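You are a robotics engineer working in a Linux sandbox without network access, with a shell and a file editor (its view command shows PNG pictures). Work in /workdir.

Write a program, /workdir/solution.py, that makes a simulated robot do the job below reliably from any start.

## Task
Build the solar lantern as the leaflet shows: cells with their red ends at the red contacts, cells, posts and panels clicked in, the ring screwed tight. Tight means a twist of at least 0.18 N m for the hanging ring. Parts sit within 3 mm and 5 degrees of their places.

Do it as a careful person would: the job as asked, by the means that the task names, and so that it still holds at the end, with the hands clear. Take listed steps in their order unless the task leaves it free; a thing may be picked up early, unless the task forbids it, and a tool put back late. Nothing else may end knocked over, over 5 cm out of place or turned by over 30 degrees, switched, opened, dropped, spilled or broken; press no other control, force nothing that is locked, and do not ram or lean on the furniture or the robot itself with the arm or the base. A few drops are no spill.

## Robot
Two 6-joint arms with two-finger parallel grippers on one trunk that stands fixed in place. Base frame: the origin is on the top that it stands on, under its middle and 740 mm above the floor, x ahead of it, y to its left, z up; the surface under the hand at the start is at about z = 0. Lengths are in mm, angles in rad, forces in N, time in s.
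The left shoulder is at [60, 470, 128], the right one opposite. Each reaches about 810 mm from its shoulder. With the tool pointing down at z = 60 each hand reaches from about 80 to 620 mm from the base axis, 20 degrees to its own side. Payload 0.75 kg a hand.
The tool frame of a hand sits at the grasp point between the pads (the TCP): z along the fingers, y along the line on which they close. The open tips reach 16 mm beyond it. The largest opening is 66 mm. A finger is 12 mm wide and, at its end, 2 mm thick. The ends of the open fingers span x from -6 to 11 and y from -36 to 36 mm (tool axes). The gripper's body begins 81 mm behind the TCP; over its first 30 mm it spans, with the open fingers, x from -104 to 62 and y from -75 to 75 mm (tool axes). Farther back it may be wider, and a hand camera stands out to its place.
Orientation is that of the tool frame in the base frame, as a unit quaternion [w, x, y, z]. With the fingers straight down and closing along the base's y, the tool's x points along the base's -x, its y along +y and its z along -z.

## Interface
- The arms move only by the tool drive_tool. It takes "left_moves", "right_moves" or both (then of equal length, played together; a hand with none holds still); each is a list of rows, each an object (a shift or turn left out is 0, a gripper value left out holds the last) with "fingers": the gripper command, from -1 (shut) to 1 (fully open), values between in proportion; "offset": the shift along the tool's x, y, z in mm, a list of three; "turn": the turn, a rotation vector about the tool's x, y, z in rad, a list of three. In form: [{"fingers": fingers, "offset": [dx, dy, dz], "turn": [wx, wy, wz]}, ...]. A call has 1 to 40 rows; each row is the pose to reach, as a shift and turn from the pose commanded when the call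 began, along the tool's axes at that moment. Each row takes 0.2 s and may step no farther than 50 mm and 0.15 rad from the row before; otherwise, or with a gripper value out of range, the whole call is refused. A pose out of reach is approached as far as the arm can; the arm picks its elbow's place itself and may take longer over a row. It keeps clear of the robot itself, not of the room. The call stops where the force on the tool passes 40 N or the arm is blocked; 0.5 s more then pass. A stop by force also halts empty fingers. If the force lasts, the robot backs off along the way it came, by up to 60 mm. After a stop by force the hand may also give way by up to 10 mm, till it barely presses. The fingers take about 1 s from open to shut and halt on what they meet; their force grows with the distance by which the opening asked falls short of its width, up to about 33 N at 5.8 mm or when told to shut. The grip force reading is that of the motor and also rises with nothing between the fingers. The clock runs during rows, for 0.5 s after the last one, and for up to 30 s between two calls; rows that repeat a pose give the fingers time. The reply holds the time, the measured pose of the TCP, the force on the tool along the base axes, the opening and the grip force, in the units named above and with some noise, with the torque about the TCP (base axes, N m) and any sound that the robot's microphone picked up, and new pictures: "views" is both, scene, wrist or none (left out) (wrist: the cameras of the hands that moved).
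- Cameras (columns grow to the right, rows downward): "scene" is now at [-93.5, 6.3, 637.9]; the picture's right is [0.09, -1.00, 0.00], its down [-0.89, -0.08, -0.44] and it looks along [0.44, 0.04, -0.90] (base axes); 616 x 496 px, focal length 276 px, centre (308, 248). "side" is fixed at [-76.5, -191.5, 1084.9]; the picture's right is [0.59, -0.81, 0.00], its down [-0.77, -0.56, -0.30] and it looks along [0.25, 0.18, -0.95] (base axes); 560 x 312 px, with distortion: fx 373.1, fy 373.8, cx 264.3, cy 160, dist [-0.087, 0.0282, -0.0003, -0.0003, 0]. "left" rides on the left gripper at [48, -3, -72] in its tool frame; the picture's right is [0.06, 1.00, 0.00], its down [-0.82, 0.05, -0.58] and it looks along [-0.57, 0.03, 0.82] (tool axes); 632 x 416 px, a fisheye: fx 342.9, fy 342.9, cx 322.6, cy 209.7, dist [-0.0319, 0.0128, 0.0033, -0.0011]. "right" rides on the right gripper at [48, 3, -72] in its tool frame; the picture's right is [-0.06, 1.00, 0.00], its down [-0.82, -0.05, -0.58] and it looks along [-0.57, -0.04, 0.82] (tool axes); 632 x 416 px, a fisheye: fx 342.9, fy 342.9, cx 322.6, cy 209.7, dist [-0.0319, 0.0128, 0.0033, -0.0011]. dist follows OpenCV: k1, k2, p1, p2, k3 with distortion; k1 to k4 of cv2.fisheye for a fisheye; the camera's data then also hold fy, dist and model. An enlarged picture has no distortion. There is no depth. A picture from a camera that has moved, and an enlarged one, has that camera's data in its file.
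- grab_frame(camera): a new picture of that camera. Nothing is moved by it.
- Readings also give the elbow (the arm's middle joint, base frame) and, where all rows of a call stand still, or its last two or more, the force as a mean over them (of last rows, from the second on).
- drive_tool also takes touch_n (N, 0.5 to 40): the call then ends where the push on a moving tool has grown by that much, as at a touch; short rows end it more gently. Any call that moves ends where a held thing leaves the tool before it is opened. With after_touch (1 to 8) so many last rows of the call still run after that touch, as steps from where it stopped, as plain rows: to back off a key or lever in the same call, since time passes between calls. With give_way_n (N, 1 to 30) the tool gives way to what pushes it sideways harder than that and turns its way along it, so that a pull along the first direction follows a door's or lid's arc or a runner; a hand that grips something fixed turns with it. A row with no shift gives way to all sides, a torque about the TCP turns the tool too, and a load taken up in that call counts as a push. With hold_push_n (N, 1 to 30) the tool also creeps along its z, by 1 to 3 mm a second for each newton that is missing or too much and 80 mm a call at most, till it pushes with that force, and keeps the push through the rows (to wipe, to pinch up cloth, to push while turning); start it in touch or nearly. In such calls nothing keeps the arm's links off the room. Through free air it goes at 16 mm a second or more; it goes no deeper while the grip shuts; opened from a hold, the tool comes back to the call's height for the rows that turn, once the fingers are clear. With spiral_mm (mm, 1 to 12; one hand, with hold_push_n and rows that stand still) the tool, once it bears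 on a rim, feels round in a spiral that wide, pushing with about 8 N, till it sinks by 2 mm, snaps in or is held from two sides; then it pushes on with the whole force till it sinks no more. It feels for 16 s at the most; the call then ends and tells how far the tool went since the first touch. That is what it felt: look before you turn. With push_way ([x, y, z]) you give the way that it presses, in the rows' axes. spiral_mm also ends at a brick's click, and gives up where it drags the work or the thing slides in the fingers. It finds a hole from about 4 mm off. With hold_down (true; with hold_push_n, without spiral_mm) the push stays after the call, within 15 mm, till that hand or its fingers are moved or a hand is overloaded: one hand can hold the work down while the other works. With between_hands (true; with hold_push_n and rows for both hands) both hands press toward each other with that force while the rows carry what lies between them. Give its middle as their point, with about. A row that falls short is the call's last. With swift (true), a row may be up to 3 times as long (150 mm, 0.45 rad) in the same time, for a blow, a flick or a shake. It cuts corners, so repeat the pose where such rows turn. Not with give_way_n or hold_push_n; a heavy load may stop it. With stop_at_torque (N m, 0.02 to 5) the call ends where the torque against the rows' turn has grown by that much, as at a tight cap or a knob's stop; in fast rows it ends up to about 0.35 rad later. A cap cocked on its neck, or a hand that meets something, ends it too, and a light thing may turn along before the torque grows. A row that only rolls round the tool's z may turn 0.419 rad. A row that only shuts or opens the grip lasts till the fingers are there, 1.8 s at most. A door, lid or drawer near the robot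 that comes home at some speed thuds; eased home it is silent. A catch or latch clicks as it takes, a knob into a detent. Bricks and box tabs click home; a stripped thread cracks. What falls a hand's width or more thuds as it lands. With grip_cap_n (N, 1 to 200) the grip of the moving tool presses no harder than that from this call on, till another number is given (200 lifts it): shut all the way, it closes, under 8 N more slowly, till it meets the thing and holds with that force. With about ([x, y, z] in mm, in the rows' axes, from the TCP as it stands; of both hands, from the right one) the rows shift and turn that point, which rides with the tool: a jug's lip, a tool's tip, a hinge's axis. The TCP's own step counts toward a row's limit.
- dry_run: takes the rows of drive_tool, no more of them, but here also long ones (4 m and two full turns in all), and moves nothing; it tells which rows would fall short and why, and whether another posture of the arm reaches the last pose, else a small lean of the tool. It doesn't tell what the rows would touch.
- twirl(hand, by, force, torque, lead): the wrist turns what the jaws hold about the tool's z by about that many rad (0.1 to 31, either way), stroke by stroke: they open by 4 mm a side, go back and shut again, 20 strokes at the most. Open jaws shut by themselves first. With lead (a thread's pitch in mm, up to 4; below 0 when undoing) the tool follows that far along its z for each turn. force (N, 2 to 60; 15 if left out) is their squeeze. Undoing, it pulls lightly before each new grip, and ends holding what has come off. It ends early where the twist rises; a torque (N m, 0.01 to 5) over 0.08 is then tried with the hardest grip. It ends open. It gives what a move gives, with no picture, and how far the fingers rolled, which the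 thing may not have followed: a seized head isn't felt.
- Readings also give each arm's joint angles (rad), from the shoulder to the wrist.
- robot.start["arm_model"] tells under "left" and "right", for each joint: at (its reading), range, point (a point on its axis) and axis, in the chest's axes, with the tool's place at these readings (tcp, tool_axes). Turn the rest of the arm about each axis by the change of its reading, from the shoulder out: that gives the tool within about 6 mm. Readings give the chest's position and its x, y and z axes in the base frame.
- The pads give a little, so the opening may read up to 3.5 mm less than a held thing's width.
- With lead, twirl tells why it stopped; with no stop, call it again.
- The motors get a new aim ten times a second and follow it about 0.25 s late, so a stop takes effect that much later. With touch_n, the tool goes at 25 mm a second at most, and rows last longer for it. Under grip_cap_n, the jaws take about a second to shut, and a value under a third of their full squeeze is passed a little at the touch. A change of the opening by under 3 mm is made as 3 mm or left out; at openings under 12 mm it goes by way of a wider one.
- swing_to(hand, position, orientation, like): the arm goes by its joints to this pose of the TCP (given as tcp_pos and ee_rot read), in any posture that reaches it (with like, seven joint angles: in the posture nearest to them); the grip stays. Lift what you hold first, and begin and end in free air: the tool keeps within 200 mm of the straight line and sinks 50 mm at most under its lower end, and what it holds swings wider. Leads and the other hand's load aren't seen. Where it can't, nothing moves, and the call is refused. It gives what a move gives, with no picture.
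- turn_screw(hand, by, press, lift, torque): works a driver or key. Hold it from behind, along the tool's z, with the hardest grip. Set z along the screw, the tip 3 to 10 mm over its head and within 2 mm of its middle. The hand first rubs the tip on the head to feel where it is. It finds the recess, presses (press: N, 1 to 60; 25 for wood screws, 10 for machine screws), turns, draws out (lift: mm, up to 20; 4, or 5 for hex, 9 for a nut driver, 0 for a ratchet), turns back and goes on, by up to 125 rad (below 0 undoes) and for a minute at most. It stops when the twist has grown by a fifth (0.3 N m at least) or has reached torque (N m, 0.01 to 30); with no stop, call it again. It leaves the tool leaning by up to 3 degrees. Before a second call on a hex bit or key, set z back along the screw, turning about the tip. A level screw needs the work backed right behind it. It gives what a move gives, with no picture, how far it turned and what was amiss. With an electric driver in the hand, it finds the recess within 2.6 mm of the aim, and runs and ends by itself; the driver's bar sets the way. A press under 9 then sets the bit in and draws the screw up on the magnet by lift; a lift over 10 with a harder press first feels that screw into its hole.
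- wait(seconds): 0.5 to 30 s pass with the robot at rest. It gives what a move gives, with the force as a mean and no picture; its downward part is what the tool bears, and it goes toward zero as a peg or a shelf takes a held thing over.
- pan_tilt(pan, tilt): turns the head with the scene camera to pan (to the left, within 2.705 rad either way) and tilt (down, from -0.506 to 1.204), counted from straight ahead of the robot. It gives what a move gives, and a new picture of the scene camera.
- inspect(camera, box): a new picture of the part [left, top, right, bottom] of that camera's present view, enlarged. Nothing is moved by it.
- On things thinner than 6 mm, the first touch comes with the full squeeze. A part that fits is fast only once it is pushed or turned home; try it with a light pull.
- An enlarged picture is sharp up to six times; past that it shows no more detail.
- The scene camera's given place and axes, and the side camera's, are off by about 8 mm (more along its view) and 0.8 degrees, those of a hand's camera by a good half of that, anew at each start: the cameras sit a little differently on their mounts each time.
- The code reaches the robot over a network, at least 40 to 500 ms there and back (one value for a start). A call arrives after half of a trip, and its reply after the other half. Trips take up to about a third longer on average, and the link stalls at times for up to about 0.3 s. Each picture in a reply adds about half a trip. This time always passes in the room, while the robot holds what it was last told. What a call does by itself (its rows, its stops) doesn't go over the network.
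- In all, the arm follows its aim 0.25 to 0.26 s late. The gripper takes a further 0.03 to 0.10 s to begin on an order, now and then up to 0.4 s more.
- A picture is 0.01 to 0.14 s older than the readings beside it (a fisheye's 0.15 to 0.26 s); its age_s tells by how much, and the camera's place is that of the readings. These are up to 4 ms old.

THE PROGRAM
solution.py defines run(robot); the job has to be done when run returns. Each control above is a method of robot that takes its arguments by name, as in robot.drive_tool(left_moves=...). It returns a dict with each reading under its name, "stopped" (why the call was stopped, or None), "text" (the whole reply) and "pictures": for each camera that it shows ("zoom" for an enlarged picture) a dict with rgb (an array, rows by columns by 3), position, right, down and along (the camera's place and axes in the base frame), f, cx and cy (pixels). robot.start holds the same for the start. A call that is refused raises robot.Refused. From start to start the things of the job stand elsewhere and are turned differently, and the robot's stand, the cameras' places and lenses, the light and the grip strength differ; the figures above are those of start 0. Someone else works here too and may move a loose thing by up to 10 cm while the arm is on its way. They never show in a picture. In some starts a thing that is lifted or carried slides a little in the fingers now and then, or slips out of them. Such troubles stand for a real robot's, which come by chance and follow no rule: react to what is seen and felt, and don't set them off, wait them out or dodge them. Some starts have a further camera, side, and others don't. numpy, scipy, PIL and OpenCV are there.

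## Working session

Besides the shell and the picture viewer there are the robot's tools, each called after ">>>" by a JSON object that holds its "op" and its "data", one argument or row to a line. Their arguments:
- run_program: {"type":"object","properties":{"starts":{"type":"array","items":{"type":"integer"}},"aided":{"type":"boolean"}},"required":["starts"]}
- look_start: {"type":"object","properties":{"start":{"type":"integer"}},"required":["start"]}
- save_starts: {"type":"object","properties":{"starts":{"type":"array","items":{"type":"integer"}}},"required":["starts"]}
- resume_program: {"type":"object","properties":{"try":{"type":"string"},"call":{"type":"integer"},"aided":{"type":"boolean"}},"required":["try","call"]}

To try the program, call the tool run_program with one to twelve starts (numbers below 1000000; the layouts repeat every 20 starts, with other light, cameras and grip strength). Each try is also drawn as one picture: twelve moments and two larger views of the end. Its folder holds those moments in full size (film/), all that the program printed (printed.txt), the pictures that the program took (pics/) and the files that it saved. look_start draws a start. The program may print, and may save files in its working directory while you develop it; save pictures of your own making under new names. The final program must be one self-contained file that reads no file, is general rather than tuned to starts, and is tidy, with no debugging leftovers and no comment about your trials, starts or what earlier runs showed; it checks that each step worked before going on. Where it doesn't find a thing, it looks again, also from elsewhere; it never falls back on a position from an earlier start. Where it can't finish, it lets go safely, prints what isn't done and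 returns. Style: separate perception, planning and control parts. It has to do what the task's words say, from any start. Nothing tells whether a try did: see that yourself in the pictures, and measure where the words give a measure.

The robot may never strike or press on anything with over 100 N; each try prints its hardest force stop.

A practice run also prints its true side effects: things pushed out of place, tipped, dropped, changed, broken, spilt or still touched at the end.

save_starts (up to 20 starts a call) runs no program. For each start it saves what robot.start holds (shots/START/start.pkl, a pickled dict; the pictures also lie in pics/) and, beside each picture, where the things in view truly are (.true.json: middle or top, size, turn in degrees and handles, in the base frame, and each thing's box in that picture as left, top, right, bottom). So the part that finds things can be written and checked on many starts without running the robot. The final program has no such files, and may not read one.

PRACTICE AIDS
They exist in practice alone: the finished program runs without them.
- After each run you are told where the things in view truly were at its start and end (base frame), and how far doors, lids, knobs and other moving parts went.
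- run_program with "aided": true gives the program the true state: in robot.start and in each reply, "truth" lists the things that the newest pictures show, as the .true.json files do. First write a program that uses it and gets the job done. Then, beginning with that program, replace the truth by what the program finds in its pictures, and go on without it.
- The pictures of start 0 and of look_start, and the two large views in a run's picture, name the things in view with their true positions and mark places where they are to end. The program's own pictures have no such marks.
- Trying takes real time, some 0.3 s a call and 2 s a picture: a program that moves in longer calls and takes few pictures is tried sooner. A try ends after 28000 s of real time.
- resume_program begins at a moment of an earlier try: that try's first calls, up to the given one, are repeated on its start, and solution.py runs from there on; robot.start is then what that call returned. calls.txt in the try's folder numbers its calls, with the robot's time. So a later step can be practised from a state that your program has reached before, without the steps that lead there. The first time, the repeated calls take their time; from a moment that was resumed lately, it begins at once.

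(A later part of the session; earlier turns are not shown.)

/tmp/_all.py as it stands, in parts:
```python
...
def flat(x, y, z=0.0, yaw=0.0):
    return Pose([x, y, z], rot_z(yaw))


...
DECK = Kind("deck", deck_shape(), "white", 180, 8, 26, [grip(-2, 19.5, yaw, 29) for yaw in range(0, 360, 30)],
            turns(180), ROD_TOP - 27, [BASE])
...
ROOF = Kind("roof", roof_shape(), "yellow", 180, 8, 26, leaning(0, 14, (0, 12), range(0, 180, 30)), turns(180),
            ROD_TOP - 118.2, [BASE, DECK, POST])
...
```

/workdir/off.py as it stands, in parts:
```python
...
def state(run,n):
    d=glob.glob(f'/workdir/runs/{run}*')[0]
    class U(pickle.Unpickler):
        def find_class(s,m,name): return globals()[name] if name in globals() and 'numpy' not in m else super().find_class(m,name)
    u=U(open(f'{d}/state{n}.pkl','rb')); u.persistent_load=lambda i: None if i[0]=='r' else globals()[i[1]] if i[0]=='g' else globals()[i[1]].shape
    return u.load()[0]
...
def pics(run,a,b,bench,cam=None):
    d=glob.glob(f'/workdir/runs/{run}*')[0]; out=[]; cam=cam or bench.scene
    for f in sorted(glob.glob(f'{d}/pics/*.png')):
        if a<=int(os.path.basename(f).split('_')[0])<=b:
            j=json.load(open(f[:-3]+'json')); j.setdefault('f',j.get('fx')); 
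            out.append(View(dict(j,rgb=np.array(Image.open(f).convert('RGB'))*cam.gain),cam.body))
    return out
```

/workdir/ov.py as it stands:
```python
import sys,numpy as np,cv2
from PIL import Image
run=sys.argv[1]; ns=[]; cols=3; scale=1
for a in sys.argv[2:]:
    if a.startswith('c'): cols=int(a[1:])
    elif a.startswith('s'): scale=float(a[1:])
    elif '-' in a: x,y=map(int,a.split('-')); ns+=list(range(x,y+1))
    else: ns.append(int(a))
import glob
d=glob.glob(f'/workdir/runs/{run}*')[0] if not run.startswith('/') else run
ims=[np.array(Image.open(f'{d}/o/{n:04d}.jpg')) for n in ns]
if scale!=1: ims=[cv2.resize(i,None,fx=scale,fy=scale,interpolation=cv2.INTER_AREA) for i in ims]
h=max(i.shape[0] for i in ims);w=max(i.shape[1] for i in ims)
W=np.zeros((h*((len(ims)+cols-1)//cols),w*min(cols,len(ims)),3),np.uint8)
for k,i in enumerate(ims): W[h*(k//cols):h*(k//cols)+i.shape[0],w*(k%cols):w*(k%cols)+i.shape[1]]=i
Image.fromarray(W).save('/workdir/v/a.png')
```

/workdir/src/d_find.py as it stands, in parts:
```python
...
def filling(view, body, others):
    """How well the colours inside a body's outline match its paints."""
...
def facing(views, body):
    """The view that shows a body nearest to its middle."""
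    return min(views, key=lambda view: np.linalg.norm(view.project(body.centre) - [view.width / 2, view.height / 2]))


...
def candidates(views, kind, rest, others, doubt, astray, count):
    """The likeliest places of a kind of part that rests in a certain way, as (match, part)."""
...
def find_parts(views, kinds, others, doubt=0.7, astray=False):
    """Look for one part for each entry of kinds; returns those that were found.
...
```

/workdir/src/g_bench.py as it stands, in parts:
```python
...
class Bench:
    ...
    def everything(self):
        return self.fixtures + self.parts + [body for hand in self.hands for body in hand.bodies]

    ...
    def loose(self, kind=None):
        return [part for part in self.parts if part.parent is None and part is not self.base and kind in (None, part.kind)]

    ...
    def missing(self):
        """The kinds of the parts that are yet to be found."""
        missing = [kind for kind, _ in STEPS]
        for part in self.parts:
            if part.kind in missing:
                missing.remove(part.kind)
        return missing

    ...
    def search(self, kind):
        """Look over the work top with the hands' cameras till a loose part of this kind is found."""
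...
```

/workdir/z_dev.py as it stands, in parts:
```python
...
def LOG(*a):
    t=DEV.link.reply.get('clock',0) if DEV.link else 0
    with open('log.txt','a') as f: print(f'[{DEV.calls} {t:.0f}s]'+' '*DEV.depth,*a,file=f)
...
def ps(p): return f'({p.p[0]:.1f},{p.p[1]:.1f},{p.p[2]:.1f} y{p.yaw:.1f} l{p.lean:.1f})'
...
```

View /workdir/runs/056_start138/film.png

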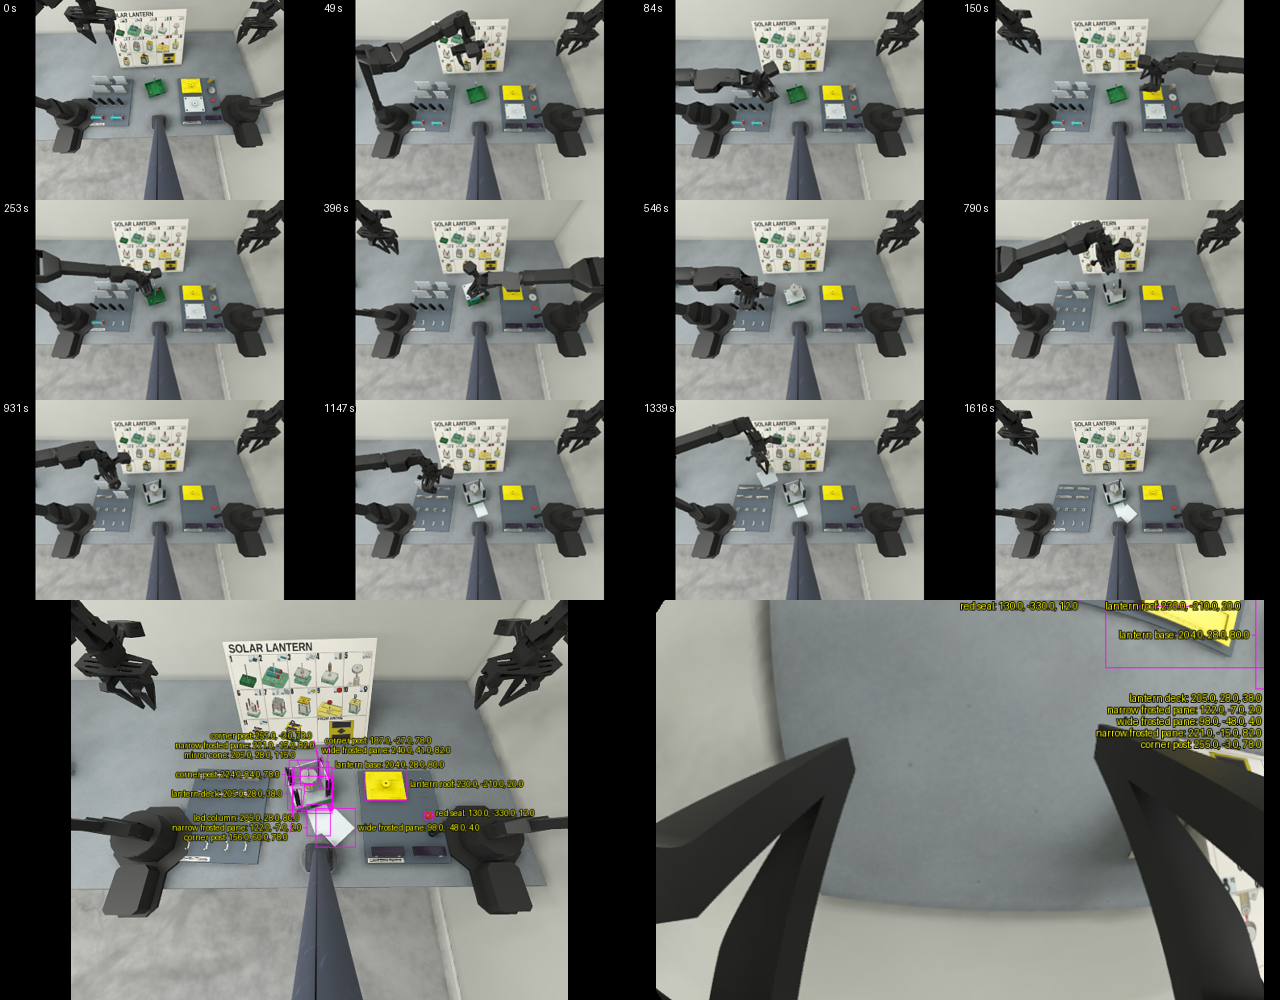

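```bash
cd /workdir && cat src/d_find.py; cat off.py; python3 ov.py 056_start138 52,53,54,193,194,195 c3 s0.7 2>&1 | tail -2
```

```text
# ---------------------------------------------------------------- perception: cameras and their calibration

TABLE_GREY = np.array([135.0, 140.0, 142.0])


def camera_pose(picture):
    return Pose(picture["position"], from_axes(picture["right"], picture["down"], picture["along"]))


class Camera:
    """One of the robot's cameras, with its colours balanced on the bare table."""

    def __init__(self, link, name, body):
        self.link, self.name, self.body = link, name, body
        self.whole = View(link.robot.start["pictures"][name], body)
        self.gain = np.ones(3)

    def balance(self, around, others):
        view = self.view()
        points = np.array(around) * [1, 1, 0] + np.vstack([circle(r, 0) for r in (80, 95, 110)])
        pixels = view.project(points)
        bare = view.inside(pixels, 3) & (cast(others, self.body.pose.p, view.rays(pixels))[3] < 0)
        if bare.sum() > 10:
            self.gain = self.gain * TABLE_GREY / np.median(view.colours(pixels[bare])[:, 0], axis=0)

    def view(self, points=None, margin=12):
        """A new picture, enlarged to the given points if that shows them better."""
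        box = None
        if points is not None:
            size = np.array([self.whole.width, self.whole.height])
            pixels = np.clip(self.whole.project(points), 0, size)
            middle, half = (pixels.min(0) + pixels.max(0)) / 2, np.maximum(np.ptp(pixels, axis=0) / 2 + margin, 40)
            box = np.r_[np.maximum(middle - half, 0), np.minimum(middle + half, size)].astype(int)
        if box is None or max(box[2:] - box[:2]) > 440:
            picture = self.link.call("grab_frame", camera=self.name)["pictures"][self.name]
        else:
            picture = self.link.call("inspect", camera=self.name, box=box.tolist())["pictures"]["zoom"]
        return View(dict(picture, rgb=picture["rgb"] * self.gain), self.body)


def corners_of(bodies):
    return np.vstack([body.pose(body.shape.vertices) for body in bodies])


@dataclass
class Sighting:
    """A landmark's pose in a camera's frame; hand is None for the scene camera."""
    hand: object
    q: np.ndarray
    landmark: Body
    seen: Pose
    whitening: np.ndarray


class Calibration:
    """Finds the joints' offsets and the cameras' mounts from sightings of things that lie flat."""

    def __init__(self, hands, scene):
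        self.hands, self.scene = hands, scene
        self.given = [hand.mount for hand in hands] + [scene.local]
        self.values = np.zeros(30)
        self.apply(self.values)
        self.sightings, self.tips = [], []

    def add(self, hand, view, landmark, others):
        """Fit a landmark that is closely placed already, and keep what the view says of it."""
        fit = Fit({landmark: spread(30, 30, 4, 4)}, others)
        before = fit.state()
        fit.refine([(view, [landmark])], 0.8)
        covariance = fit.covariance + np.diag(spread(0.25, 0.35, 0.2, 0.08) ** 2)
        self.sightings.append(Sighting(hand, hand and hand.q, landmark, view.camera.pose.inv() @ landmark.pose,
                                       np.linalg.cholesky(np.linalg.inv(covariance)).T))
        fit.restore(before)

    def add_fingers(self, hand):
        """Keep where the hand's camera, as it is mounted now, sees the fingertips."""
        tips = FINGERTIP + [[0, s * WIDEST / 2, 0] for s in SIDES]
        self.tips.append((hand, tips, hand.camera.local.inv()(tips)))

    def apply(self, values):
        for hand, given, own in zip(self.hands, self.given, values[:24].reshape(2, 12)):
            hand.offsets, hand.camera.local = own[:6], given.nudged(own[6:])
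            hand.update(hand.q, hand.width)
        self.scene.local = self.given[2].nudged(values[24:30])

    def solve(self):
        """Returns each sighting's miss, in standard deviations."""
        landmarks = list({s.landmark: None for s in self.sightings})
        starts = [flat(*part.pose.p[:2], part.kind.rest, part.pose.yaw) for part in landmarks]
        arm = np.r_[np.full(6, 0.04), spread(4, 5, 0.5, 0.5)]
        scale = np.r_[arm, arm, spread(8, 14, 0.9, 0.9), np.tile([60, 60, 0.3], len(starts))]

        def misses(scaled):
            values = scaled * scale
            self.apply(values)
            for landmark, start, (x, y, yaw) in zip(landmarks, starts, values[30:].reshape(-1, 3)):
                landmark.place(start.nudged([x, y, 0, 0, 0, yaw]))
            rows = []
            for s in self.sightings:
                eye = s.hand.pose_at(s.q) @ s.hand.camera.local if s.hand else self.scene.pose
                rows.append(s.whitening @ s.landmark.pose.twist_to(eye @ s.seen))
            rows += [(hand.camera.local(seen) - tips).ravel() / 0.3 for hand, tips, seen in self.tips]
            return np.concatenate(rows + [scaled])

        result = least_squares(misses, np.r_[self.values, np.zeros(3 * len(starts))] / scale,
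                               loss="soft_l1", f_scale=2.0, max_nfev=20, ftol=1e-3)
        rest = misses(result.x)
        self.values = (result.x * scale)[:30]
        return np.linalg.norm(rest[:6 * len(self.sightings)].reshape(-1, 6), axis=1) / np.sqrt(6)


# ---------------------------------------------------------------- perception: finding things


class Part(Body):
    def __init__(self, kind, pose):
        super().__init__(kind.shape, pose)
        self.kind = kind

    @property
    def toppled(self):
        return bool(self.pose.lean > 45)


def likeness(tones, wanted):
    """From 0 to 1, how like the wanted tones these are."""
    chroma = 0.13 + 0.3 * np.linalg.norm(wanted[..., 1:], axis=-1)
    miss = tones - wanted
    brightness = np.where(miss[..., 0] < 0, 0.42, 0.3)     # shadows darken
    return np.exp(-0.5 * ((miss[..., 0] / brightness) ** 2 + (miss[..., 1:] ** 2).sum(-1) / chroma ** 2))


def filling(view, body, others):
    """How well the colours inside a body's outline match its paints."""
    pixels = view.project(body.pose(body.shape.vertices))
    low, high = np.maximum(pixels.min(0), 0), np.minimum(pixels.max(0), [view.width - 1, view.height - 1])
    if (high - low).min() < 3:
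        return 0.0
    grid = np.stack(np.meshgrid(*np.linspace(low, high, 36).T), -1).reshape(-1, 2)
    eye, rays = view.camera.pose.p, view.rays(grid)
    depth, wanted, spreads, met = cast([body] + [b for b in others if b is not body], eye, rays)
    shown = (met == 0) & (eye[2] + depth * rays[:, 2] > body.shape.rack)
    if shown.sum() < 10:
        return 0.0
    seen, wanted = tone(view.colours(grid[shown])[:, 0]), wanted[shown]
    even = np.abs(seen[:, 0] - wanted[:, 0] - np.median(seen[:, 0] - wanted[:, 0])) < 0.15 * spreads[shown]
    return float(likeness(seen, wanted).mean() * (0.4 + 0.6 * even.mean()))


def in_workspace(points):
    return (points[..., 0] > -60) & (points[..., 0] < 620) & (np.abs(points[..., 1]) < 480)


def yaw_variants(body, angles):
    """Twists that turn a body about the vertical."""
    return [(body, np.r_[0, 0, 0, body.pose.R[2] * np.radians(a)]) for a in angles if a]


def redness(view, part, pose):
    """How red the picture is where the part's red pieces would be."""
    pieces = [solid.vertices.mean(0) for solid in part.shape.solids if solid.paint in ("red", "rust")]
    return tone(view.colours(view.project(pose(pieces)))[:, 0])[:, 1].mean()


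def patches(view, kind, others, astray):
    """The pixels that have a kind's colour and show no known body, and by how much what lies there is raised.

    A part that has gone astray may also lie on one of the broad ones."""
    grid = np.stack(np.meshgrid(np.arange(0, view.width, 4), np.arange(0, view.height, 4)), -1).reshape(-1, 2)
    key = tone(0.85 * np.array(PAINTS[kind.key][:3]))
    grid = grid[(likeness(tone(view.colours(grid)[:, 0]), key) > 0.3) & in_workspace(view.on_level(grid, TRAY_TOP))]
    eye, rays = view.camera.pose.p, view.rays(grid)
    depth, expected, _, met = cast(others, eye, rays)
    broad = np.array([astray and isinstance(body, Part) and body.kind in (BASE, DECK, ROOF) for body in others] + [False])
    free = (met < 0) | (broad[met] & (likeness(expected, key) < 0.25))
    return grid[free], np.where(met < 0, 0, eye[2] + np.minimum(depth, 1e4) * rays[:, 2] - TRAY_TOP)[free]


def sweep(view, kind, rest, others, astray):
    """Slide a kind's outline, turned every way, over each patch of a view that may show it.

    Returns (score, pose) of the likeliest places."""
    middle = rest(kind.shape.centre * [1, 1, 0] + [0, 0, np.median(kind.shape.skin[:, 2])])
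    grid, raised = patches(view, kind, others, astray)
    cells, members, counts = np.unique(grid // (4 * SLIDE), axis=0, return_inverse=True, return_counts=True)
    period = np.clip(kind.period if rest.lean < 1 else 180, 1, 180)
    step = np.clip(900 / np.ptp(rest(kind.shape.vertices), axis=0)[:2].max(), 6, 23)
    found = []
    for cell in np.flatnonzero(counts > 3):
        anchor, lift = (cells[cell] + 0.5) * 4 * SLIDE, np.median(raised[members.ravel() == cell])
        for yaw in np.linspace(-period / 2, period / 2, int(period / step) + 1, endpoint=False):
            def lying_at(pixel):
                return Pose(view.on_level(pixel, middle[2] + lift)[0] - rot_z(yaw) @ middle, rot_z(yaw)) @ rest

            trial = Body(kind.shape, lying_at(anchor))
            for score, shift in Fit({trial: spread()}, others if lift else []).shifts(view, [trial], 2 * SLIDE, 3)[1]:
                if np.abs(grid - (anchor + shift)).max(1).min() < 14:
                    found.append((score, lying_at(anchor + shift)))
    return found


def confirm(view, part, others, doubt=0.7, lean=0.3):
    """Fit a part that lies within some millimetres of where it is placed; returns how well it matches."""
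    def refined(play):
        return Fit({part: standing(part, 10, doubt, 15, lean)}, others).refine([(view, [part])], play)

    refined(6.0)
    if part.kind.period > 180:
        part.local = max([part.local, part.local @ flat(0, 0, 0, 180)], key=lambda pose: redness(view, part, pose))
    share, count = refined(2.0).support()
    return share * min(1.0, count / 15) * np.sqrt(filling(view, part, others))


def standing(part, across, height, yaw, lean=0.3):
    """How far a part that rests on something level may be from where it is believed to be."""
    level = spread(across, height, lean, yaw * (part.kind.period > 0)).reshape(2, 3)
    return np.sqrt(level ** 2 @ part.pose.R ** 2).ravel() + np.radians([0, 0, 0, part.kind.wobble, 0, 0])


def facing(views, body):
    """The view that shows a body nearest to its middle."""
    return min(views, key=lambda view: np.linalg.norm(view.project(body.centre) - [view.width / 2, view.height / 2]))


def overlap(a, b):
    return min(one.shape.clearance(one.pose.inv()(two.pose(two.shape.skin))).min() for one, two in ((a, b), (b, a))) < 2


def in_line(view, part, others):
    """Whether a view shows a known part of the same kind just where it shows this one."""
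    eye = view.camera.pose.p
    sights = [unit(body.centre - eye) for body in others if body.shape is part.shape]
    return any(np.linalg.norm(np.cross(sight, part.centre - eye)) < 6 for sight in sights)


def candidates(views, kind, rest, others, doubt, astray, count):
    """The likeliest places of a kind of part that rests in a certain way, as (match, part)."""
    places = [(score, pose, view) for view in views for score, pose in sweep(view, kind, rest, others, astray)]
    tried = []
    for _, pose, view in sorted(places, key=lambda entry: -entry[0]):
        part = Part(kind, pose)
        if (len(tried) < count and view.inside(view.project(corners_of([part]))).mean() > 0.7
                and all(np.linalg.norm(part.centre - other.centre) > (20 if match > 0.55 else 4) for match, other in tried)):
            match = confirm(view, part, others, doubt, 5 if astray else 0.3)
            tried.append((match * (not in_line(view, part, others)), part))
    return tried


def find_parts(views, kinds, others, doubt=0.7, astray=False):
    """Look for one part for each entry of kinds; returns those that were found.

    Parts that have gone astray may have toppled, or lie askew."""
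    found, missing = [], list(kinds)
    leaflets = [body for body in others if body.shape is LEAFLET.shape]

    def new(part):
        twins = [body for body in others if body.shape is part.shape and np.linalg.norm(body.centre - part.centre) < 20]
        return not any(overlap(part, other) for other in found + leaflets + twins)

    for _ in range(2):
        tried = [entry for kind in dict.fromkeys(missing)
                 for rest in [flat(0, 0, kind.rest)] + [fall.raised(TRAY_TOP / 2) for fall in kind.falls if astray]
                 for entry in candidates(views, kind, rest, others + found, doubt, astray, 4 + 2 * missing.count(kind))]
        for match, part in sorted(tried, key=lambda entry: -entry[0]):
            if match > part.kind.match and part.kind in missing and new(part):
                missing.remove(part.kind)
                found.append(part)
    return found
"""offline: exec this, then job=state('019',15)"""
import sys,os,glob; sys.path.insert(0,'/workdir')
exec(open('/workdir/dev.py').read())
_keep=(Fit.refine,Fit.acquire,find_parts,match_ends)
exec(open('/workdir/z_dev.py').read()); Fit.refine,Fit.acquire,find_parts,match_ends=_keep
def state(run,n):
    d=glob.glob(f'/workdir/runs/{run}*')[0]
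    class U(pickle.Unpickler):
        def find_class(s,m,name): return globals()[name] if name in globals() and 'numpy' not in m else super().find_class(m,name)
    u=U(open(f'{d}/state{n}.pkl','rb')); u.persistent_load=lambda i: None if i[0]=='r' else globals()[i[1]] if i[0]=='g' else globals()[i[1]].shape
    return u.load()[0]
def snap(path):
    class U(pickle.Unpickler):
        def find_class(s,m,name): return globals()[name] if name in globals() and 'numpy' not in m else super().find_class(m,name)
    u=U(open(path,'rb')); u.persistent_load=lambda i: None if i[0]=='r' else globals()[i[1]] if i[0]=='g' else globals()[i[1]].shape
    return u.load()
Bench.track=_track; Fit.merit=_merit; Bench.fit_lantern=_fl
def pics(run,a,b,bench,cam=None):
    d=glob.glob(f'/workdir/runs/{run}*')[0]; out=[]; cam=cam or bench.scene
    for f in sorted(glob.glob(f'{d}/pics/*.png')):
        if a<=int(os.path.basename(f).split('_')[0])<=b:
            j=json.load(open(f[:-3]+'json')); j.setdefault('f',j.get('fx')); 
            out.append(View(dict(j,rgb=np.array(Image.open(f).convert('RGB'))*cam.gain),cam.body))
    return out
                    ~~~^^^
ValueError: invalid literal for int() with base 10: '52,53,54,193,194,195'
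```

```bash
cd /workdir && cat ov.py; grep -h "found 1[0-6] of 16" runs/05[0-6]_*/log.txt | sed 's/.*found \([0-9]*\) of 16.*/\1/' | sort | uniq -c
```

```text
import sys,numpy as np,cv2
from PIL import Image
run=sys.argv[1]; ns=[]; cols=3; scale=1
for a in sys.argv[2:]:
    if a.startswith('c'): cols=int(a[1:])
    elif a.startswith('s'): scale=float(a[1:])
    elif '-' in a: x,y=map(int,a.split('-')); ns+=list(range(x,y+1))
    else: ns.append(int(a))
import glob
d=glob.glob(f'/workdir/runs/{run}*')[0] if not run.startswith('/') else run
ims=[np.array(Image.open(f'{d}/o/{n:04d}.jpg')) for n in ns]
if scale!=1: ims=[cv2.resize(i,None,fx=scale,fy=scale,interpolation=cv2.INTER_AREA) for i in ims]
h=max(i.shape[0] for i in ims);w=max(i.shape[1] for i in ims)
W=np.zeros((h*((len(ims)+cols-1)//cols),w*min(cols,len(ims)),3),np.uint8)
for k,i in enumerate(ims): W[h*(k//cols):h*(k//cols)+i.shape[0],w*(k%cols):w*(k%cols)+i.shape[1]]=i
Image.fromarray(W).save('/workdir/v/a.png')
      1 14
      5 15
     24 16
```

```bash
cd /workdir && python3 ov.py 056_start138 52 53 54 193 194 195 c3 s0.8; grep -H "found 1[0-5] of 16" runs/05[0-6]_*/log.txt | cut -c1-60; ls runs/056_start138/k | head -20
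```

```text
runs/054_start109/log.txt:[89 154s] found 15 of 16 [50, 51, 
runs/055_start121/log.txt:[95 193s] found 15 of 16 [52, 53, 
runs/055_start129/log.txt:[135 236s] found 15 of 16 [75, 76,
runs/055_start131/log.txt:[92 184s] found 15 of 16 [52, 53, 
runs/056_start137/log.txt:[89 159s] found 15 of 16 [49, 50, 
runs/056_start138/log.txt:[92 166s] found 14 of 16 [52, 53, 
0097_track_base.pkl
0119_track_cell.pkl
0128_track_cell.pkl
0132_track_cell.pkl
0135_sight.pkl
0159_track_cell.pkl
0169_track_cell.pkl
0173_track_cell.pkl
0176_sight.pkl
0201_track_deck.pkl
0210_track_deck.pkl
0215_track_deck.pkl
0218_sight.pkl
0235_track_deck.pkl
0251_track_column.pkl
0259_track_column.pkl
0263_track_column.pkl
0266_sight.pkl
0298_track_cone.pkl
0306_track_cone.pkl
```

View /workdir/v/a.png

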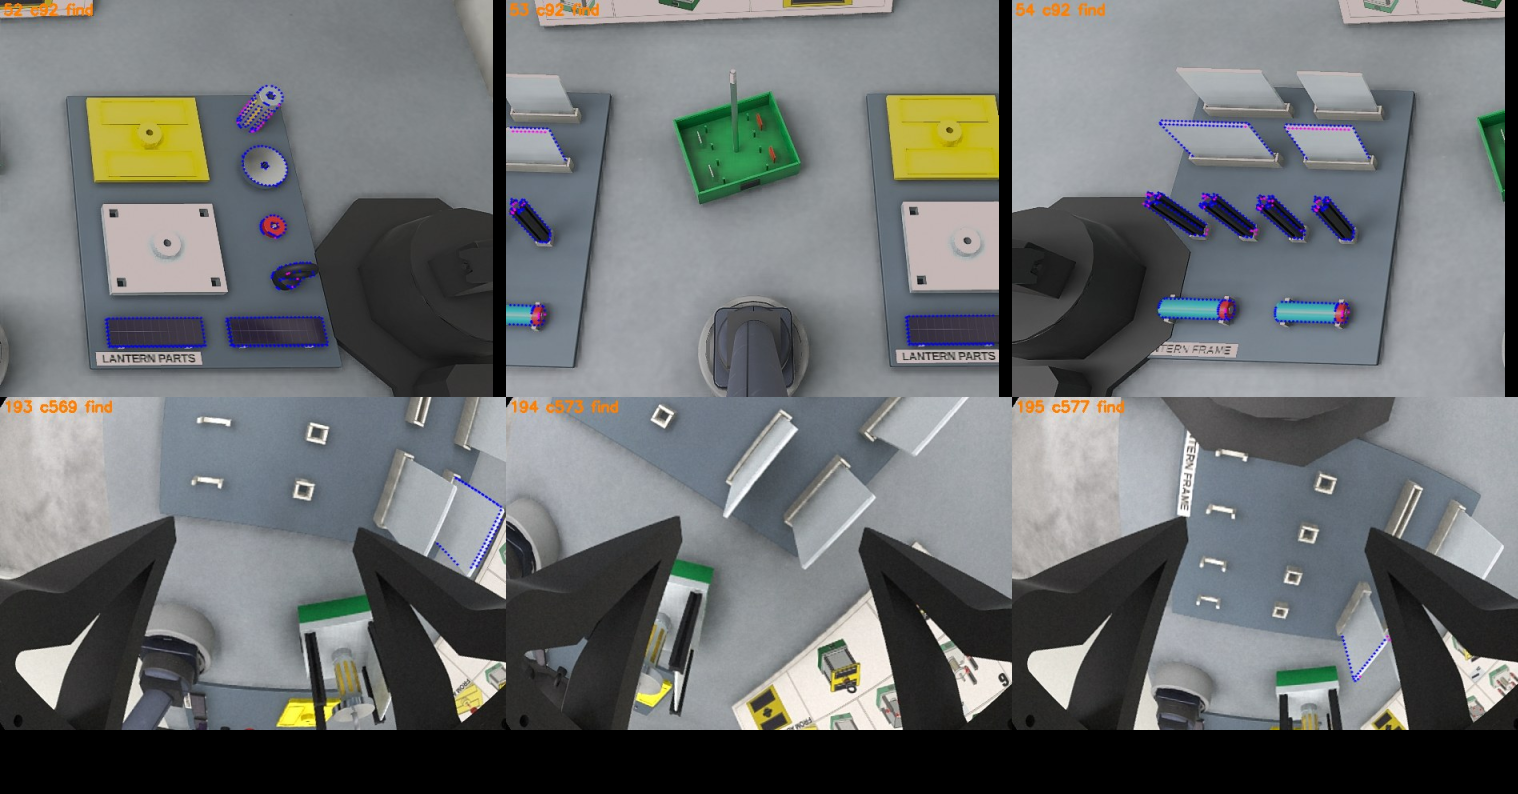

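```bash
cd /workdir && cat > t_fp.py <<'E'
exec(open('/workdir/off.py').read()); LOG=lambda *a:None
import re
for run in sys.argv[1:]:
    job=state(run,0); b=job.bench
    line=[l for l in open(glob.glob(f'runs/{run}*')[0]+'/log.txt') if re.search('found 1. of 16',l)][-1]
    c=int(line[1:].split()[0])
    print(run,[k.name for k in b.missing()],c,b.scene.gain)
    tiles=pics(run,c-3,c+1,b)[-3:]
    for kind in set(b.missing()):
        for m,p in candidates(tiles,kind,flat(0,0,kind.rest),b.everything(),0.7,False,8):
            v=facing(tiles,p)
            print('  ',kind.name,round(m,2),ps(p.pose),'fill',round(filling(v,p,b.everything()),2),'need',kind.match)
E
ls runs/056_start138/pics | head -70 | tail -12; python3 t_fp.py 056_start138 056_start137 055_start131 055_start129 055_start121 054_start109
```

```text
069_zoom.json
069_zoom.png
073_right.json
073_right.png
075_zoom.json
075_zoom.png
079_right.json
079_right.png
081_zoom.json
081_zoom.png
085_zoom.json
085_zoom.png
056_start138 ['wide pane', 'narrow pane'] 92 [0.77 0.72 0.72]
   narrow pane 0.09 (285.4,103.1,7.9 y-25.3 l0.5) fill 0.07 need 0.74
   narrow pane 0.09 (284.0,103.1,8.0 y-22.2 l0.4) fill 0.07 need 0.74
   narrow pane 0.11 (291.7,100.1,7.9 y-26.0 l0.9) fill 0.08 need 0.74
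   narrow pane 0.04 (285.3,102.4,7.9 y-24.8 l0.2) fill 0.07 need 0.74
   narrow pane 0.55 (154.0,231.7,8.0 y-10.3 l0.1) fill 0.76 need 0.74
   narrow pane 0.06 (289.4,97.0,7.9 y-55.2 l0.5) fill 0.05 need 0.74
   narrow pane 0.56 (174.9,227.9,8.0 y-10.3 l0.1) fill 0.77 need 0.74
   narrow pane 0.09 (282.2,102.6,8.0 y-26.4 l0.5) fill 0.07 need 0.74
   wide pane 0.08 (289.9,101.1,8.0 y-26.6 l1.0) fill 0.07 need 0.74
   wide pane 0.53 (153.0,232.2,8.0 y-10.3 l0.2) fill 0.77 need 0.74
   wide pane 0.1 (293.6,100.2,7.9 y-25.0 l1.4) fill 0.07 need 0.74
   wide pane 0.45 (185.0,226.3,8.0 y-10.1 l0.2) fill 0.76 need 0.74
   wide pane 0.03 (293.2,87.1,8.1 y-60.8 l0.7) fill 0.04 need 0.74
   wide pane 0.09 (300.6,96.8,8.0 y-25.1 l1.4) fill 0.08 need 0.74
   wide pane 0.46 (199.0,-279.7,8.0 y13.5 l0.0) fill 0.67 need 0.74
   wide pane 0.43 (197.6,-280.0,8.0 y13.5 l0.0) fill 0.67 need 0.74
056_start137 ['wide pane'] 89 [1.23 1.35 1.48]
   wide pane 0.05 (316.3,-14.5,8.0 y-2.7 l0.3) fill 0.0 need 0.74
   wide pane 0.06 (307.7,-38.0,8.0 y-0.1 l0.9) fill 0.0 need 0.74
   wide pane 0.08 (312.8,-5.9,8.0 y52.6 l1.7) fill 0.0 need 0.74
   wide pane 0.06 (314.5,-24.7,8.0 y-15.1 l2.0) fill 0.0 need 0.74
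   wide pane 0.04 (278.0,-35.6,8.1 y34.1 l2.8) fill 0.0 need 0.74
   wide pane 0.01 (287.8,-37.4,8.0 y66.5 l0.1) fill 0.0 need 0.74
   wide pane 0.04 (307.7,-25.6,8.0 y-8.6 l1.8) fill 0.0 need 0.74
   wide pane 0.03 (288.3,-33.6,8.0 y15.8 l0.2) fill 0.0 need 0.74
055_start131 ['narrow pane'] 92 [1.02 0.94 0.91]
   narrow pane 0.34 (186.5,56.4,8.1 y31.0 l2.5) fill 0.2 need 0.74
   narrow pane 0.18 (282.2,112.9,8.0 y29.9 l2.2) fill 0.09 need 0.74
   narrow pane 0.41 (171.2,49.6,8.0 y31.0 l1.2) fill 0.3 need 0.74
   narrow pane 0.34 (201.2,68.0,8.0 y31.1 l0.7) fill 0.22 need 0.74
   narrow pane 0.31 (137.8,-206.6,8.0 y12.0 l0.7) fill 0.84 need 0.74
   narrow pane 0.35 (132.7,27.3,8.0 y30.5 l1.0) fill 0.38 need 0.74
   narrow pane 0.28 (231.2,88.1,8.0 y30.7 l0.8) fill 0.14 need 0.74
   narrow pane 0.41 (173.8,51.7,8.0 y30.6 l0.8) fill 0.32 need 0.74Traceback (most recent call last):
  File "/workdir/t_fp.py", line 4, in <module>
    job=state(run,0); b=job.bench
  File "<string>", line 10, in state
FileNotFoundError: [Errno 2] No such file or directory: '/workdir/runs/055_start129/state0.pkl'
```

```bash
cd /workdir && grep -n "PAINTS" -A14 src/b_kit.py | head -40; grep -n "pane" -i src/b_kit.py; grep -n "class Kind" -A28 src/b_kit.py
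```

```text
6:PAINTS = {
7-    "table": (112, 120, 126, 1.6), "room": (140, 140, 135, 2.5), "slate": (85, 97, 108, 1.0),
8-    "green": (54, 138, 79, 1.45), "white": (208, 213, 212, 1.0), "hole": (75, 78, 78, 1.4),
9-    "yellow": (226, 215, 45, 1.5), "ochre": (130, 120, 15, 1.4), "gold": (205, 170, 40, 1.2),
10-    "red": (205, 50, 48, 1.2), "teal": (63, 165, 168, 1.35), "black": (42, 42, 41, 1.0),
11-    "frost": (250, 255, 255, 1.2), "grey": (150, 158, 156, 1.2), "paper": (225, 222, 210, 1.2),
12-    "mirror": (175, 175, 172, 3.0), "steel": (150, 155, 152, 2.0), "thread": (205, 203, 203, 1.6),
13-    "rust": (170, 75, 50, 1.8), "solar": (62, 55, 72, 1.6), "groove": (22, 22, 22, 1.0),
14-    "casing": (62, 60, 58, 1.0), "sheen": (158, 166, 172, 2.5), "bore": (42, 42, 41, 3.0),
15-}
16-SIDES = (-1, 1)
17-ROD_TOP = 160.0
18-TRAY_TOP = 8.0
19-HOOP = np.array([0, 0, 31.3])   # the middle of the ring's hoop
20-FINGERTIP = np.array([2.0, 0.0, 16.0])
85:def pane_shape(width):
106:def panel_shape():
217:PANE = dict(alike=turns(180), entry=85, marks=[DECK, POST], hover=15, proud=14, match=0.74, wobble=2, stand=None)
218:WIDE_PANE = Kind("wide pane", pane_shape(85), "frost", 180, 8, 3,
219:                 [grip(x, 69, 0, tilt) for x, tilt in ((8, 3), (14, 7), (22, 14), (24, -8))], **PANE)
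220:NARROW_PANE = Kind("narrow pane", pane_shape(65), "frost", 180, 8, 3,
221:                   [grip(x, 60, 0, tilt) for x, tilt in ((0, 0), (8, 12), (14, -8))], **PANE)
222:PANES = (WIDE_PANE, NARROW_PANE)
231:PANEL = Kind("solar panel", panel_shape(), "solar", 180, 16, 26, leaning(30, 1, (0, 10, 20)) + leaning(38, 1, (0, 10)),
239:         + [(WIDE_PANE, flat(0, t * 36, 39)) for t in (1, -1)]
240:         + [(NARROW_PANE, flat(s * 46, 0, 39, 90)) for s in (1, -1)]
242:         + [(PANEL, flat(0, y, 128.8)) for y in (31, -31)])
175:class Kind:
176-    name: str
177-    shape: Shape
178-    key: str            # the paint by which it is spotted
179-    period: float       # it looks the same after a turn by so many degrees; 0 if it is round
180-    rest: float         # height of its frame as it waits on a tray
181-    width: float = 0.0  # across the grip
182-    grips: list = field(default_factory=list)
183-    alike: tuple = ()   # turns in its own frame that make no difference to the build
184-    entry: float = 0.0  # height over its seat at which it first meets the lantern
185-    marks: tuple = ()   # the kinds of part by which its seat is sighted
186-    click: float = 0.0  # the hardest push, in N, that its click fit may take; 0 if it has none
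187-    hover: float = 10.0  # height over its entry from which it is sighted
188-    proud: float = 2.5  # height over its seat at which it may stop when lowered
189-    spare: list = field(default_factory=list)   # grips for where the usual ones won't do
190-    falls: list = field(default_factory=list)   # its poses when it has toppled
191-    sideways: list = field(default_factory=list)    # grips from above for when it has toppled
192-    match: float = 0.42     # how well a picture has to match it for it to count as found
193-    swing: float = 1.0      # how prone it is to swing between the fingers
194-    wobble: float = 0.0     # by how many degrees it may lean about its length as it waits
195-    stand: float = 0.0  # height of its frame on the bare work top; None if it would topple there
196-
197-    @property
198-    def upright(self):
199-        return [] if self.stand is None else [flat(0, 0, self.stand)]
200-
201-
202-LEAFLET = Kind("leaflet", leaflet_shape(), "paper", 180, 12)
203-BASE = Kind("base", base_shape(), "green", 360, 1, 6, leaning(0, 144, (0, 20), range(0, 180, 45)), turns(360), stand=1)
```

```bash
cd /workdir && grep -n "def shifts" -A42 src/c_track.py; grep -n "^SLIDE" src/*.py; ls runs/*/state0.pkl | wc -l;  ls runs/05*/state0.pkl | wc -l; cat dev.py; sed -n 1,60p z_dev.py | cut -c1-220
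```

```text
293:    def shifts(self, view, bodies, reach, count):
294-        """Slide the bodies' outline over the picture: its best shifts and their scores."""
295-        scale = max(1.0, reach / SLIDE)
296-        outlines = self.trace([(view, bodies)], 2.5 * scale + 2)
297-        if sum(map(len, outlines)) < 8:
298-            return outlines, []
299-        r = int(reach / scale + 1e-6)
300-        slopes = view.slopes(scale)[SLIDE - r:, SLIDE - r:]
301-        score = np.zeros((2 * r + 1, 2 * r + 1), np.float32)
302-        for o in outlines:
303-            wanted = np.linalg.norm(o.contrast, axis=1)
304-            filters = (o.normals[:, :, None] * unit(o.contrast)[:, None]).reshape(-1, 6).astype(np.float32)
305-            for (u, v), mix, size in zip(np.round((o.pixels + 0.5) / scale - 0.5).astype(int), filters, wanted):
306-                window = slopes[v:v + 2 * r + 1, u:u + 2 * r + 1]
307-                score += np.clip(window @ mix / (0.04 + 0.35 * size), -0.2, 1) * min(1.0, 0.3 + size)
308-        score /= sum(map(len, outlines)) + 10
309-        rows, columns = np.nonzero(score == cv2.dilate(score, np.ones((5, 5), np.uint8)))
310-        best = np.argsort(-score[rows, columns])[:count]
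311-        return outlines, [(score[rows[i], columns[i]], (np.array([columns[i], rows[i]]) - r) * scale) for i in best]
312-
313-    def follow(self, outlines, shift):
314-        """Move the free frames so that the outlines shift by so many pixels."""
315-        count = sum(map(len, outlines))
316-        for _ in range(3):
317-            rows = []
318-            for o in outlines:
319-                miss = o.pixels + shift - o.view.project(o.body.pose(o.points))
320-                for axis in range(2):
321-                    J = o.jacobian(self.nodes, np.tile(np.eye(2)[axis], (len(o), 1)))
322-                    rows.append((J, miss[:, axis], np.full(len(o), 1.0 / count)))
323-            self.step(rows)
324-
325-    def acquire(self, view, bodies, reach, variants=(), tries=3, play=5.0):
326-        """Search widely. Each variant is a frame and a twist to try on it first."""
327-        start, found = self.state(), []
328-        for node, twist in [(self.nodes[0], np.zeros(6))] + list(variants):
329-            self.restore(start)
330-            node.local = node.local.nudged(twist)
331-            outlines, peaks = self.shifts(view, bodies, reach, 2)
332-            found += [(score, shift, outlines, self.state()) for score, shift in peaks]
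333-        best, priors = (-1, start), self.priors
334-        for _, shift, outlines, state in sorted(found, key=lambda entry: -entry[0])[:tries]:
335-            self.restore(state)
src/c_track.py:6:SLIDE = 26
124
29
import sys; sys.path.insert(0,"/workdir")
import glob,pickle,json,time,sys,os
_src=''.join(open(f).read() for f in sorted(glob.glob('/workdir/src/[a-y]_*.py')))
open('/tmp/_all.py','w').write(_src)
exec(compile(_src,'/tmp/_all.py','exec'))
from PIL import Image
np.set_printoptions(precision=2,suppress=True,linewidth=200)
def campose(c):
    u,_,v=np.linalg.svd(np.array([c['right'],c['down'],c['along']]).T); return Pose(c['position'],u@v)
def draw(view,bodies,others,k=1,crop=None,label=None):
    im=cv2.resize(np.clip(view.rgb,0,255).astype(np.uint8),None,fx=k,fy=k,interpolation=cv2.INTER_CUBIC)
    for b in bodies:
        o=Outline(view,b,others,4)
        if not len(o): continue
        o.search(3); w=o.match(1.2)[1]
        for p,x in zip((o.pixels+.5)*k-.5,w): cv2.circle(im,(int(p[0]*16),int(p[1]*16)),12,(0,0,255) if x>.5 else (255,0,255),-1,cv2.LINE_AA,4)
    if crop: im=np.ascontiguousarray(im[int(crop[1]*k):int(crop[3]*k),int(crop[0]*k):int(crop[2]*k)])
    if label: cv2.putText(im,label,(4,16),0,.55,(255,128,0),2)
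    return im
def sheet(ims,out='/workdir/v/a.png',cols=3,scale=1):
    if scale!=1: ims=[cv2.resize(i,None,fx=scale,fy=scale,interpolation=cv2.INTER_AREA) for i in ims]
    h=max(i.shape[0] for i in ims);w=max(i.shape[1] for i in ims)
    W=np.zeros((h*((len(ims)+cols-1)//cols),w*min(cols,len(ims)),3),np.uint8)
    for k,i in enumerate(ims): W[h*(k//cols):h*(k//cols)+i.shape[0],w*(k%cols):w*(k%cols)+i.shape[1]]=i
    Image.fromarray(W).save(out)
def dimfit(items,keys,rounds=4,sig=3.0,reach=(6,4,3,3)):
    """items: list of (view, [(body,maker)], others, free dict)"""
    for rd in range(rounds):
        nodes=[];sg=[]
        for v,bs,ot,fr in items:
            for n,s in fr.items():
                if n not in nodes: nodes.append(n); sg.append(s)
        N=6*len(nodes); outs=[]
        makers={b:m for v,bs,ot,fr in items for b,m in bs}
        dV={}
        for b,m in makers.items():
            b.shape=m(); dV[b]=[]
            for k in keys:
                D[k]+=.01; dV[b].append((m().vertices-b.shape.vertices)/.01); D[k]-=.01
            dV[b]=np.array(dV[b])
        for v,bs,ot,fr in items:
            for b,m in bs:
                o=Outline(v,b,ot,3)
                if len(o)==0: continue
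                o.search(reach[min(rd,len(reach)-1)]); J=o.jacobian(nodes); Jb=o.jacobian([b])[:,:3] if b not in v.camera.chain() else 0
                dP=dV[b][:,o.ends[:,0]]*(1-o.share)+dV[b][:,o.ends[:,1]]*o.share
                outs.append((o,np.c_[J,np.einsum('knj,nj->nk',dP,Jb)],dP))
        st=np.r_[1/np.concatenate(sg)**2,np.ones(len(keys))/sig**2]; acc=np.zeros(len(st))
        for s in np.geomspace(reach[min(rd,len(reach)-1)]/2,.8,8):
            H=np.diag(st); g=-st*acc
            for o,J,dP in outs:
                m,w=o.match(s); w=w/(o.noise()**2+s*s); H+=J.T@(J*w[:,None]); g+=J.T@(m*w)
            d=np.linalg.solve(H,g); acc+=d
            for n,t in zip(nodes,d[:N].reshape(-1,6)): n.local=n.local.nudged(t)
            for k,x in zip(keys,d[N:]): D[k]+=x
            for o,J,dP in outs: o.points=o.points+np.einsum('k,knj->nj',d[N:],dP)
        for b,m in makers.items(): b.shape=m()
    sd=np.sqrt(np.diag(np.linalg.inv(H)))[N:]
    print(', '.join(f"{k}={D[k]:.2f}({s:.2f})" for k,s in zip(keys,sd)))
def rect(view,pose,xs,ys,k=6,grid=5):
    X,Y=np.meshgrid(np.arange(xs[0],xs[1],1/k),np.arange(ys[1],ys[0],-1/k))
    uv=view.project(pose(np.c_[X.ravel(),Y.ravel(),0*X.ravel()])).reshape(*X.shape,2).astype(np.float32)
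    im=cv2.remap(np.clip(view.rgb,0,255).astype(np.uint8),uv,None,cv2.INTER_CUBIC)
    for x in range(int(np.ceil(xs[0]/grid))*grid,xs[1],grid):
        for y in range(int(np.ceil(ys[0]/grid))*grid,ys[1],grid):
            cv2.circle(im,(int((x-xs[0])*k),int((ys[1]-y)*k)),1,(255,0,0) if x%(2*grid)==0 and y%(2*grid)==0 else (0,0,255),-1)
        if x%(2*grid)==0: cv2.putText(im,str(x),(int((x-xs[0])*k)-8,12),0,.4,(255,0,255),1)
    for y in range(int(np.ceil(ys[0]/grid/2))*grid*2,ys[1],grid*2): cv2.putText(im,str(y),(0,int((ys[1]-y)*k)+4),0,.4,(255,0,255),1)
    return im
exec(open('/workdir/z_dev.py').read().split('def hush')[0]); _z=open('/workdir/z_dev.py').read(); exec(_z[_z.index('def _persist'):_z.index('def TRUTH')])
def LOG(*a): print(*a)

def ps(p): return f'({p.p[0]:.0f},{p.p[1]:.0f},{p.p[2]:.0f} y{p.yaw:.0f})'
import pickle,io,os,time,base64,zlib,traceback,types
from PIL import Image
np.set_printoptions(precision=2,suppress=True,linewidth=220)
class DEV: quiet=0; calls=0; n=0; depth=0; link=None; truth=None; snaps=True; t0=time.time(); keep=False
def LOG(*a):
    t=DEV.link.reply.get('clock',0) if DEV.link else 0
    with open('log.txt','a') as f: print(f'[{DEV.calls} {t:.0f}s]'+' '*DEV.depth,*a,file=f)
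def tw(t): return ' '.join(f'{x:.1f}' for x in t[:3])+' |'+' '.join(f'{x:.1f}' for x in np.degrees(t[3:6]))
def ps(p): return f'({p.p[0]:.1f},{p.p[1]:.1f},{p.p[2]:.1f} y{p.yaw:.1f} l{p.lean:.1f})'
def nm(b):
    if hasattr(b,'kind'): return b.kind.name
    for h in (DEV.link.hands if DEV.link else []):
        if b is h.tool: return h.side+'.tool'
        if b is h.camera: return h.side+'.cam'
        if b is h.pinch: return 'pinch'
        if b in h.fingers: return 'finger'
    return 'scene' if b.shape is None else 'body'
def SNAP(view,bodies,others,label=''):
    DEV.n+=1
    if not DEV.snaps: return DEV.n
    os.makedirs('o',exist_ok=True)
    im=np.clip(view.rgb,0,255).astype(np.uint8).copy()
    for b in bodies:
        o=Outline(view,b,others,5)
        if not len(o): continue
        o.search(3); w=o.match(1.4)[1]
        for p,x in zip(o.pixels,w): cv2.circle(im,(int(p[0]*16),int(p[1]*16)),14,(0,0,255) if x>.5 else (255,0,255),-1,cv2.LINE_AA,4)
    cv2.putText(im,f'{DEV.n} c{DEV.calls} {label}',(4,18),0,.6,(255,128,0),2)
    Image.fromarray(im).save(f'o/{DEV.n:04d}.jpg',quality=88); return DEV.n
def report(fit,sights,what):
    ns=[SNAP(v,bs,fit.others,what) for v,bs in sights[-2:]]
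    bodies=list(dict.fromkeys(b for _,bs in sights for b in bs))
    sup=', '.join(f'{nm(b)} {fit.support([b])[0]:.2f}/{fit.support([b])[1]:.0f}' for b in bodies)
    LOG(what,ns,sup,';','; '.join(f'{nm(n)} {tw(d)}' for n,d in zip(fit.nodes,fit.drift().reshape(-1,6))))
def hush(fn,after=None):
    def w(*a,**k):
        DEV.quiet+=1
        try: r=fn(*a,**k)
        finally: DEV.quiet-=1
        if after and not DEV.quiet: after(r,*a,**k)
        return r
    return w
Fit.refine=hush(Fit.refine,lambda r,s,sights,*a,**k:report(s,sights,'refine'))
Fit.acquire=hush(Fit.acquire,lambda r,s,v,bs,*a,**k:report(s,[(v,bs)],'acquire'))
find_parts=hush(find_parts,lambda r,vs,kinds,others,*a,**k:LOG('found',len(r),'of',len(kinds),[SNAP(v,r,others+r,'find') for v in vs],'; '.join(nm(p)+ps(p.pose) for p in r)))
_call=Link.call
def call(self,name,**k):
    DEV.link=self; r=_call(self,name,**k); DEV.calls+=1
    if r.get('truth'): DEV.truth=r['truth']
    extra=[l for l in r['text'].split('\n') if l and not l.startswith(('left_','right_','chest','head','clock','taken')) and 'joints allow' not in l and 'cy of its own' not in l]
    if r.get('stopped') or extra: LOG('CALL',name,r.get('stopped'),extra)
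    return r
Link.call=call
def fmt(x):
    if isinstance(x,Pose): return ps(x)
    if isinstance(x,Body): return nm(x)
    if isinstance(x,Hand): return x.side
    if isinstance(x,Kind): return x.name
    if isinstance(x,(float,np.floating)): return f'{x:.2f}'
    if isinstance(x,(list,tuple)): return '['+','.join(fmt(y) for y in x[:6])+']'
```

```bash
cd /workdir && cat > t_fp.py <<'E'
exec(open('/workdir/off.py').read()); LOG=lambda *a:None
import re
for run in sys.argv[1:]:
    try: job=state(run,0)
    except Exception as e: print(run,'no state',type(e).__name__); continue
    b=job.bench
    line=[l for l in open(glob.glob(f'runs/{run}*')[0]+'/log.txt') if re.search('found 1. of 16',l)][-1]
    c=int(line[1:].split()[0]); was=[k.name for k in b.missing()]
    tiles=pics(run,c-3,c+1,b)[-3:]
    old=[p for p in b.loose() if p.kind not in (DECK,ROOF)]
    b.parts=[p for p in b.parts if p not in old]
    t=time.time(); f=find_parts(tiles,b.missing(),b.everything()); b.parts+=f
    odd=[p for p in f if not any(q.kind is p.kind and np.linalg.norm(q.centre-p.centre)<4 for q in old)]
    print(run,'was missing',was,'now',[k.name for k in b.missing()],'odd',[p.kind.name+ps(p.pose) for p in odd],f'{time.time()-t:.0f}s',flush=True)
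E
grep -H "found 1[0-5] of 16" runs/0[45]*/log.txt | sed 's#runs/##; s#/log.*found# #; s/of 16.*//' | tr '\n' ' '; echo; python3 t_fp.py 056_start138 056_start137 055_start131
```

```text
041_start57  14  043_start66  15  043_start71  15  045_start85  15  049_start97  15  054_start109  15  055_start121  15  055_start129  15  055_start131  15  056_start137  15  056_start138  14  
056_start138 was missing ['wide pane', 'narrow pane'] now ['cell', 'cell', 'LED column', 'mirror cone', 'post', 'post', 'post', 'post', 'wide pane', 'wide pane', 'narrow pane', 'narrow pane', 'seal', 'ring', 'solar panel', 'solar panel'] odd [] 13s
056_start137 was missing ['wide pane'] now ['cell', 'cell', 'LED column', 'mirror cone', 'post', 'post', 'post', 'post', 'wide pane', 'wide pane', 'narrow pane', 'narrow pane', 'seal', 'ring', 'solar panel', 'solar panel'] odd [] 9s
055_start131 was missing ['narrow pane'] now ['cell', 'cell', 'LED column', 'mirror cone', 'post', 'post', 'post', 'post', 'wide pane', 'wide pane', 'narrow pane', 'narrow pane', 'seal', 'ring', 'solar panel', 'solar panel'] odd [] 13s
```

```bash
cd /workdir && ls runs/056_start138/pics | grep png | sed -n 36,52p | tr '\n' ' '; sed -n 85,96p runs/056_start138/calls.txt | cut -c1-150; grep -n "class View" -A32 src/c_track.py
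```

```text
090_zoom.png 094_zoom.png 097_zoom.png 101_zoom.png 104_zoom.png 108_zoom.png 110_zoom.png 111_zoom.png 112_zoom.png 117_zoom.png 118_zoom.png 136_zoom.png 137_zoom.png 141_zoom.png 142_zoom.png 151_zoom.png 152_zoom.png 85 156.4 s inspect
86 160.1 s drive_tool
87 161.2 s wait
88 161.3 s inspect
89 166.3 s drive_tool
90 166.7 s inspect
91 166.9 s inspect
92 167.1 s inspect
93 196.9 s drive_tool
94 197.7 s drive_tool
95 198.9 s wait
96 199.0 s inspect
14:class View:
15-    """A picture and the frame of the camera that took it."""
16-
17-    def __init__(self, picture, camera):
18-        self.camera = camera
19-        self.rgb = np.asarray(picture["rgb"], np.float32)
20-        self.height, self.width = self.rgb.shape[:2]
21-        self.f = float(picture["f"])
22-        self.centre = np.array([picture["cx"], picture["cy"]]) - 0.5
23-        self.dist = np.array(picture["dist"]) if picture.get("model") == "fisheye" else None
24-        self.smooth = cv2.GaussianBlur(self.rgb, (0, 0), 0.7)
25-        self.halved, self.gradients = None, {}
26-
27-    def coarser(self, level):
28-        """The same view at 1 / 2 ** level of its size."""
29-        if level == 0:
30-            return self
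31-        if self.halved is None:
32-            half = self.halved = copy.copy(self)
33-            half.smooth = cv2.pyrDown(self.smooth)
34-            half.height, half.width = half.smooth.shape[:2]
35-            half.f, half.centre, half.gradients = self.f / 2, self.centre / 2, {}
36-        return self.halved.coarser(level - 1)
37-
38-    def slopes(self, scale):
39-        """The gradients of the three tones in the picture shrunk by scale, with a blank border."""
40-        if scale not in self.gradients:
41-            small = cv2.resize(self.smooth, None, fx=1 / scale, fy=1 / scale, interpolation=cv2.INTER_AREA)
42-            tones = cv2.GaussianBlur(tone(small).astype(np.float32), (0, 0), 0.8)
43-            slopes = np.dstack([cv2.Sobel(tones, cv2.CV_32F, *order) / 3 for order in ((1, 0), (0, 1))])
44-            self.gradients[scale] = np.pad(slopes, ((SLIDE, SLIDE + 2), (SLIDE, SLIDE + 2), (0, 0)))
45-        return self.gradients[scale]
46-
```

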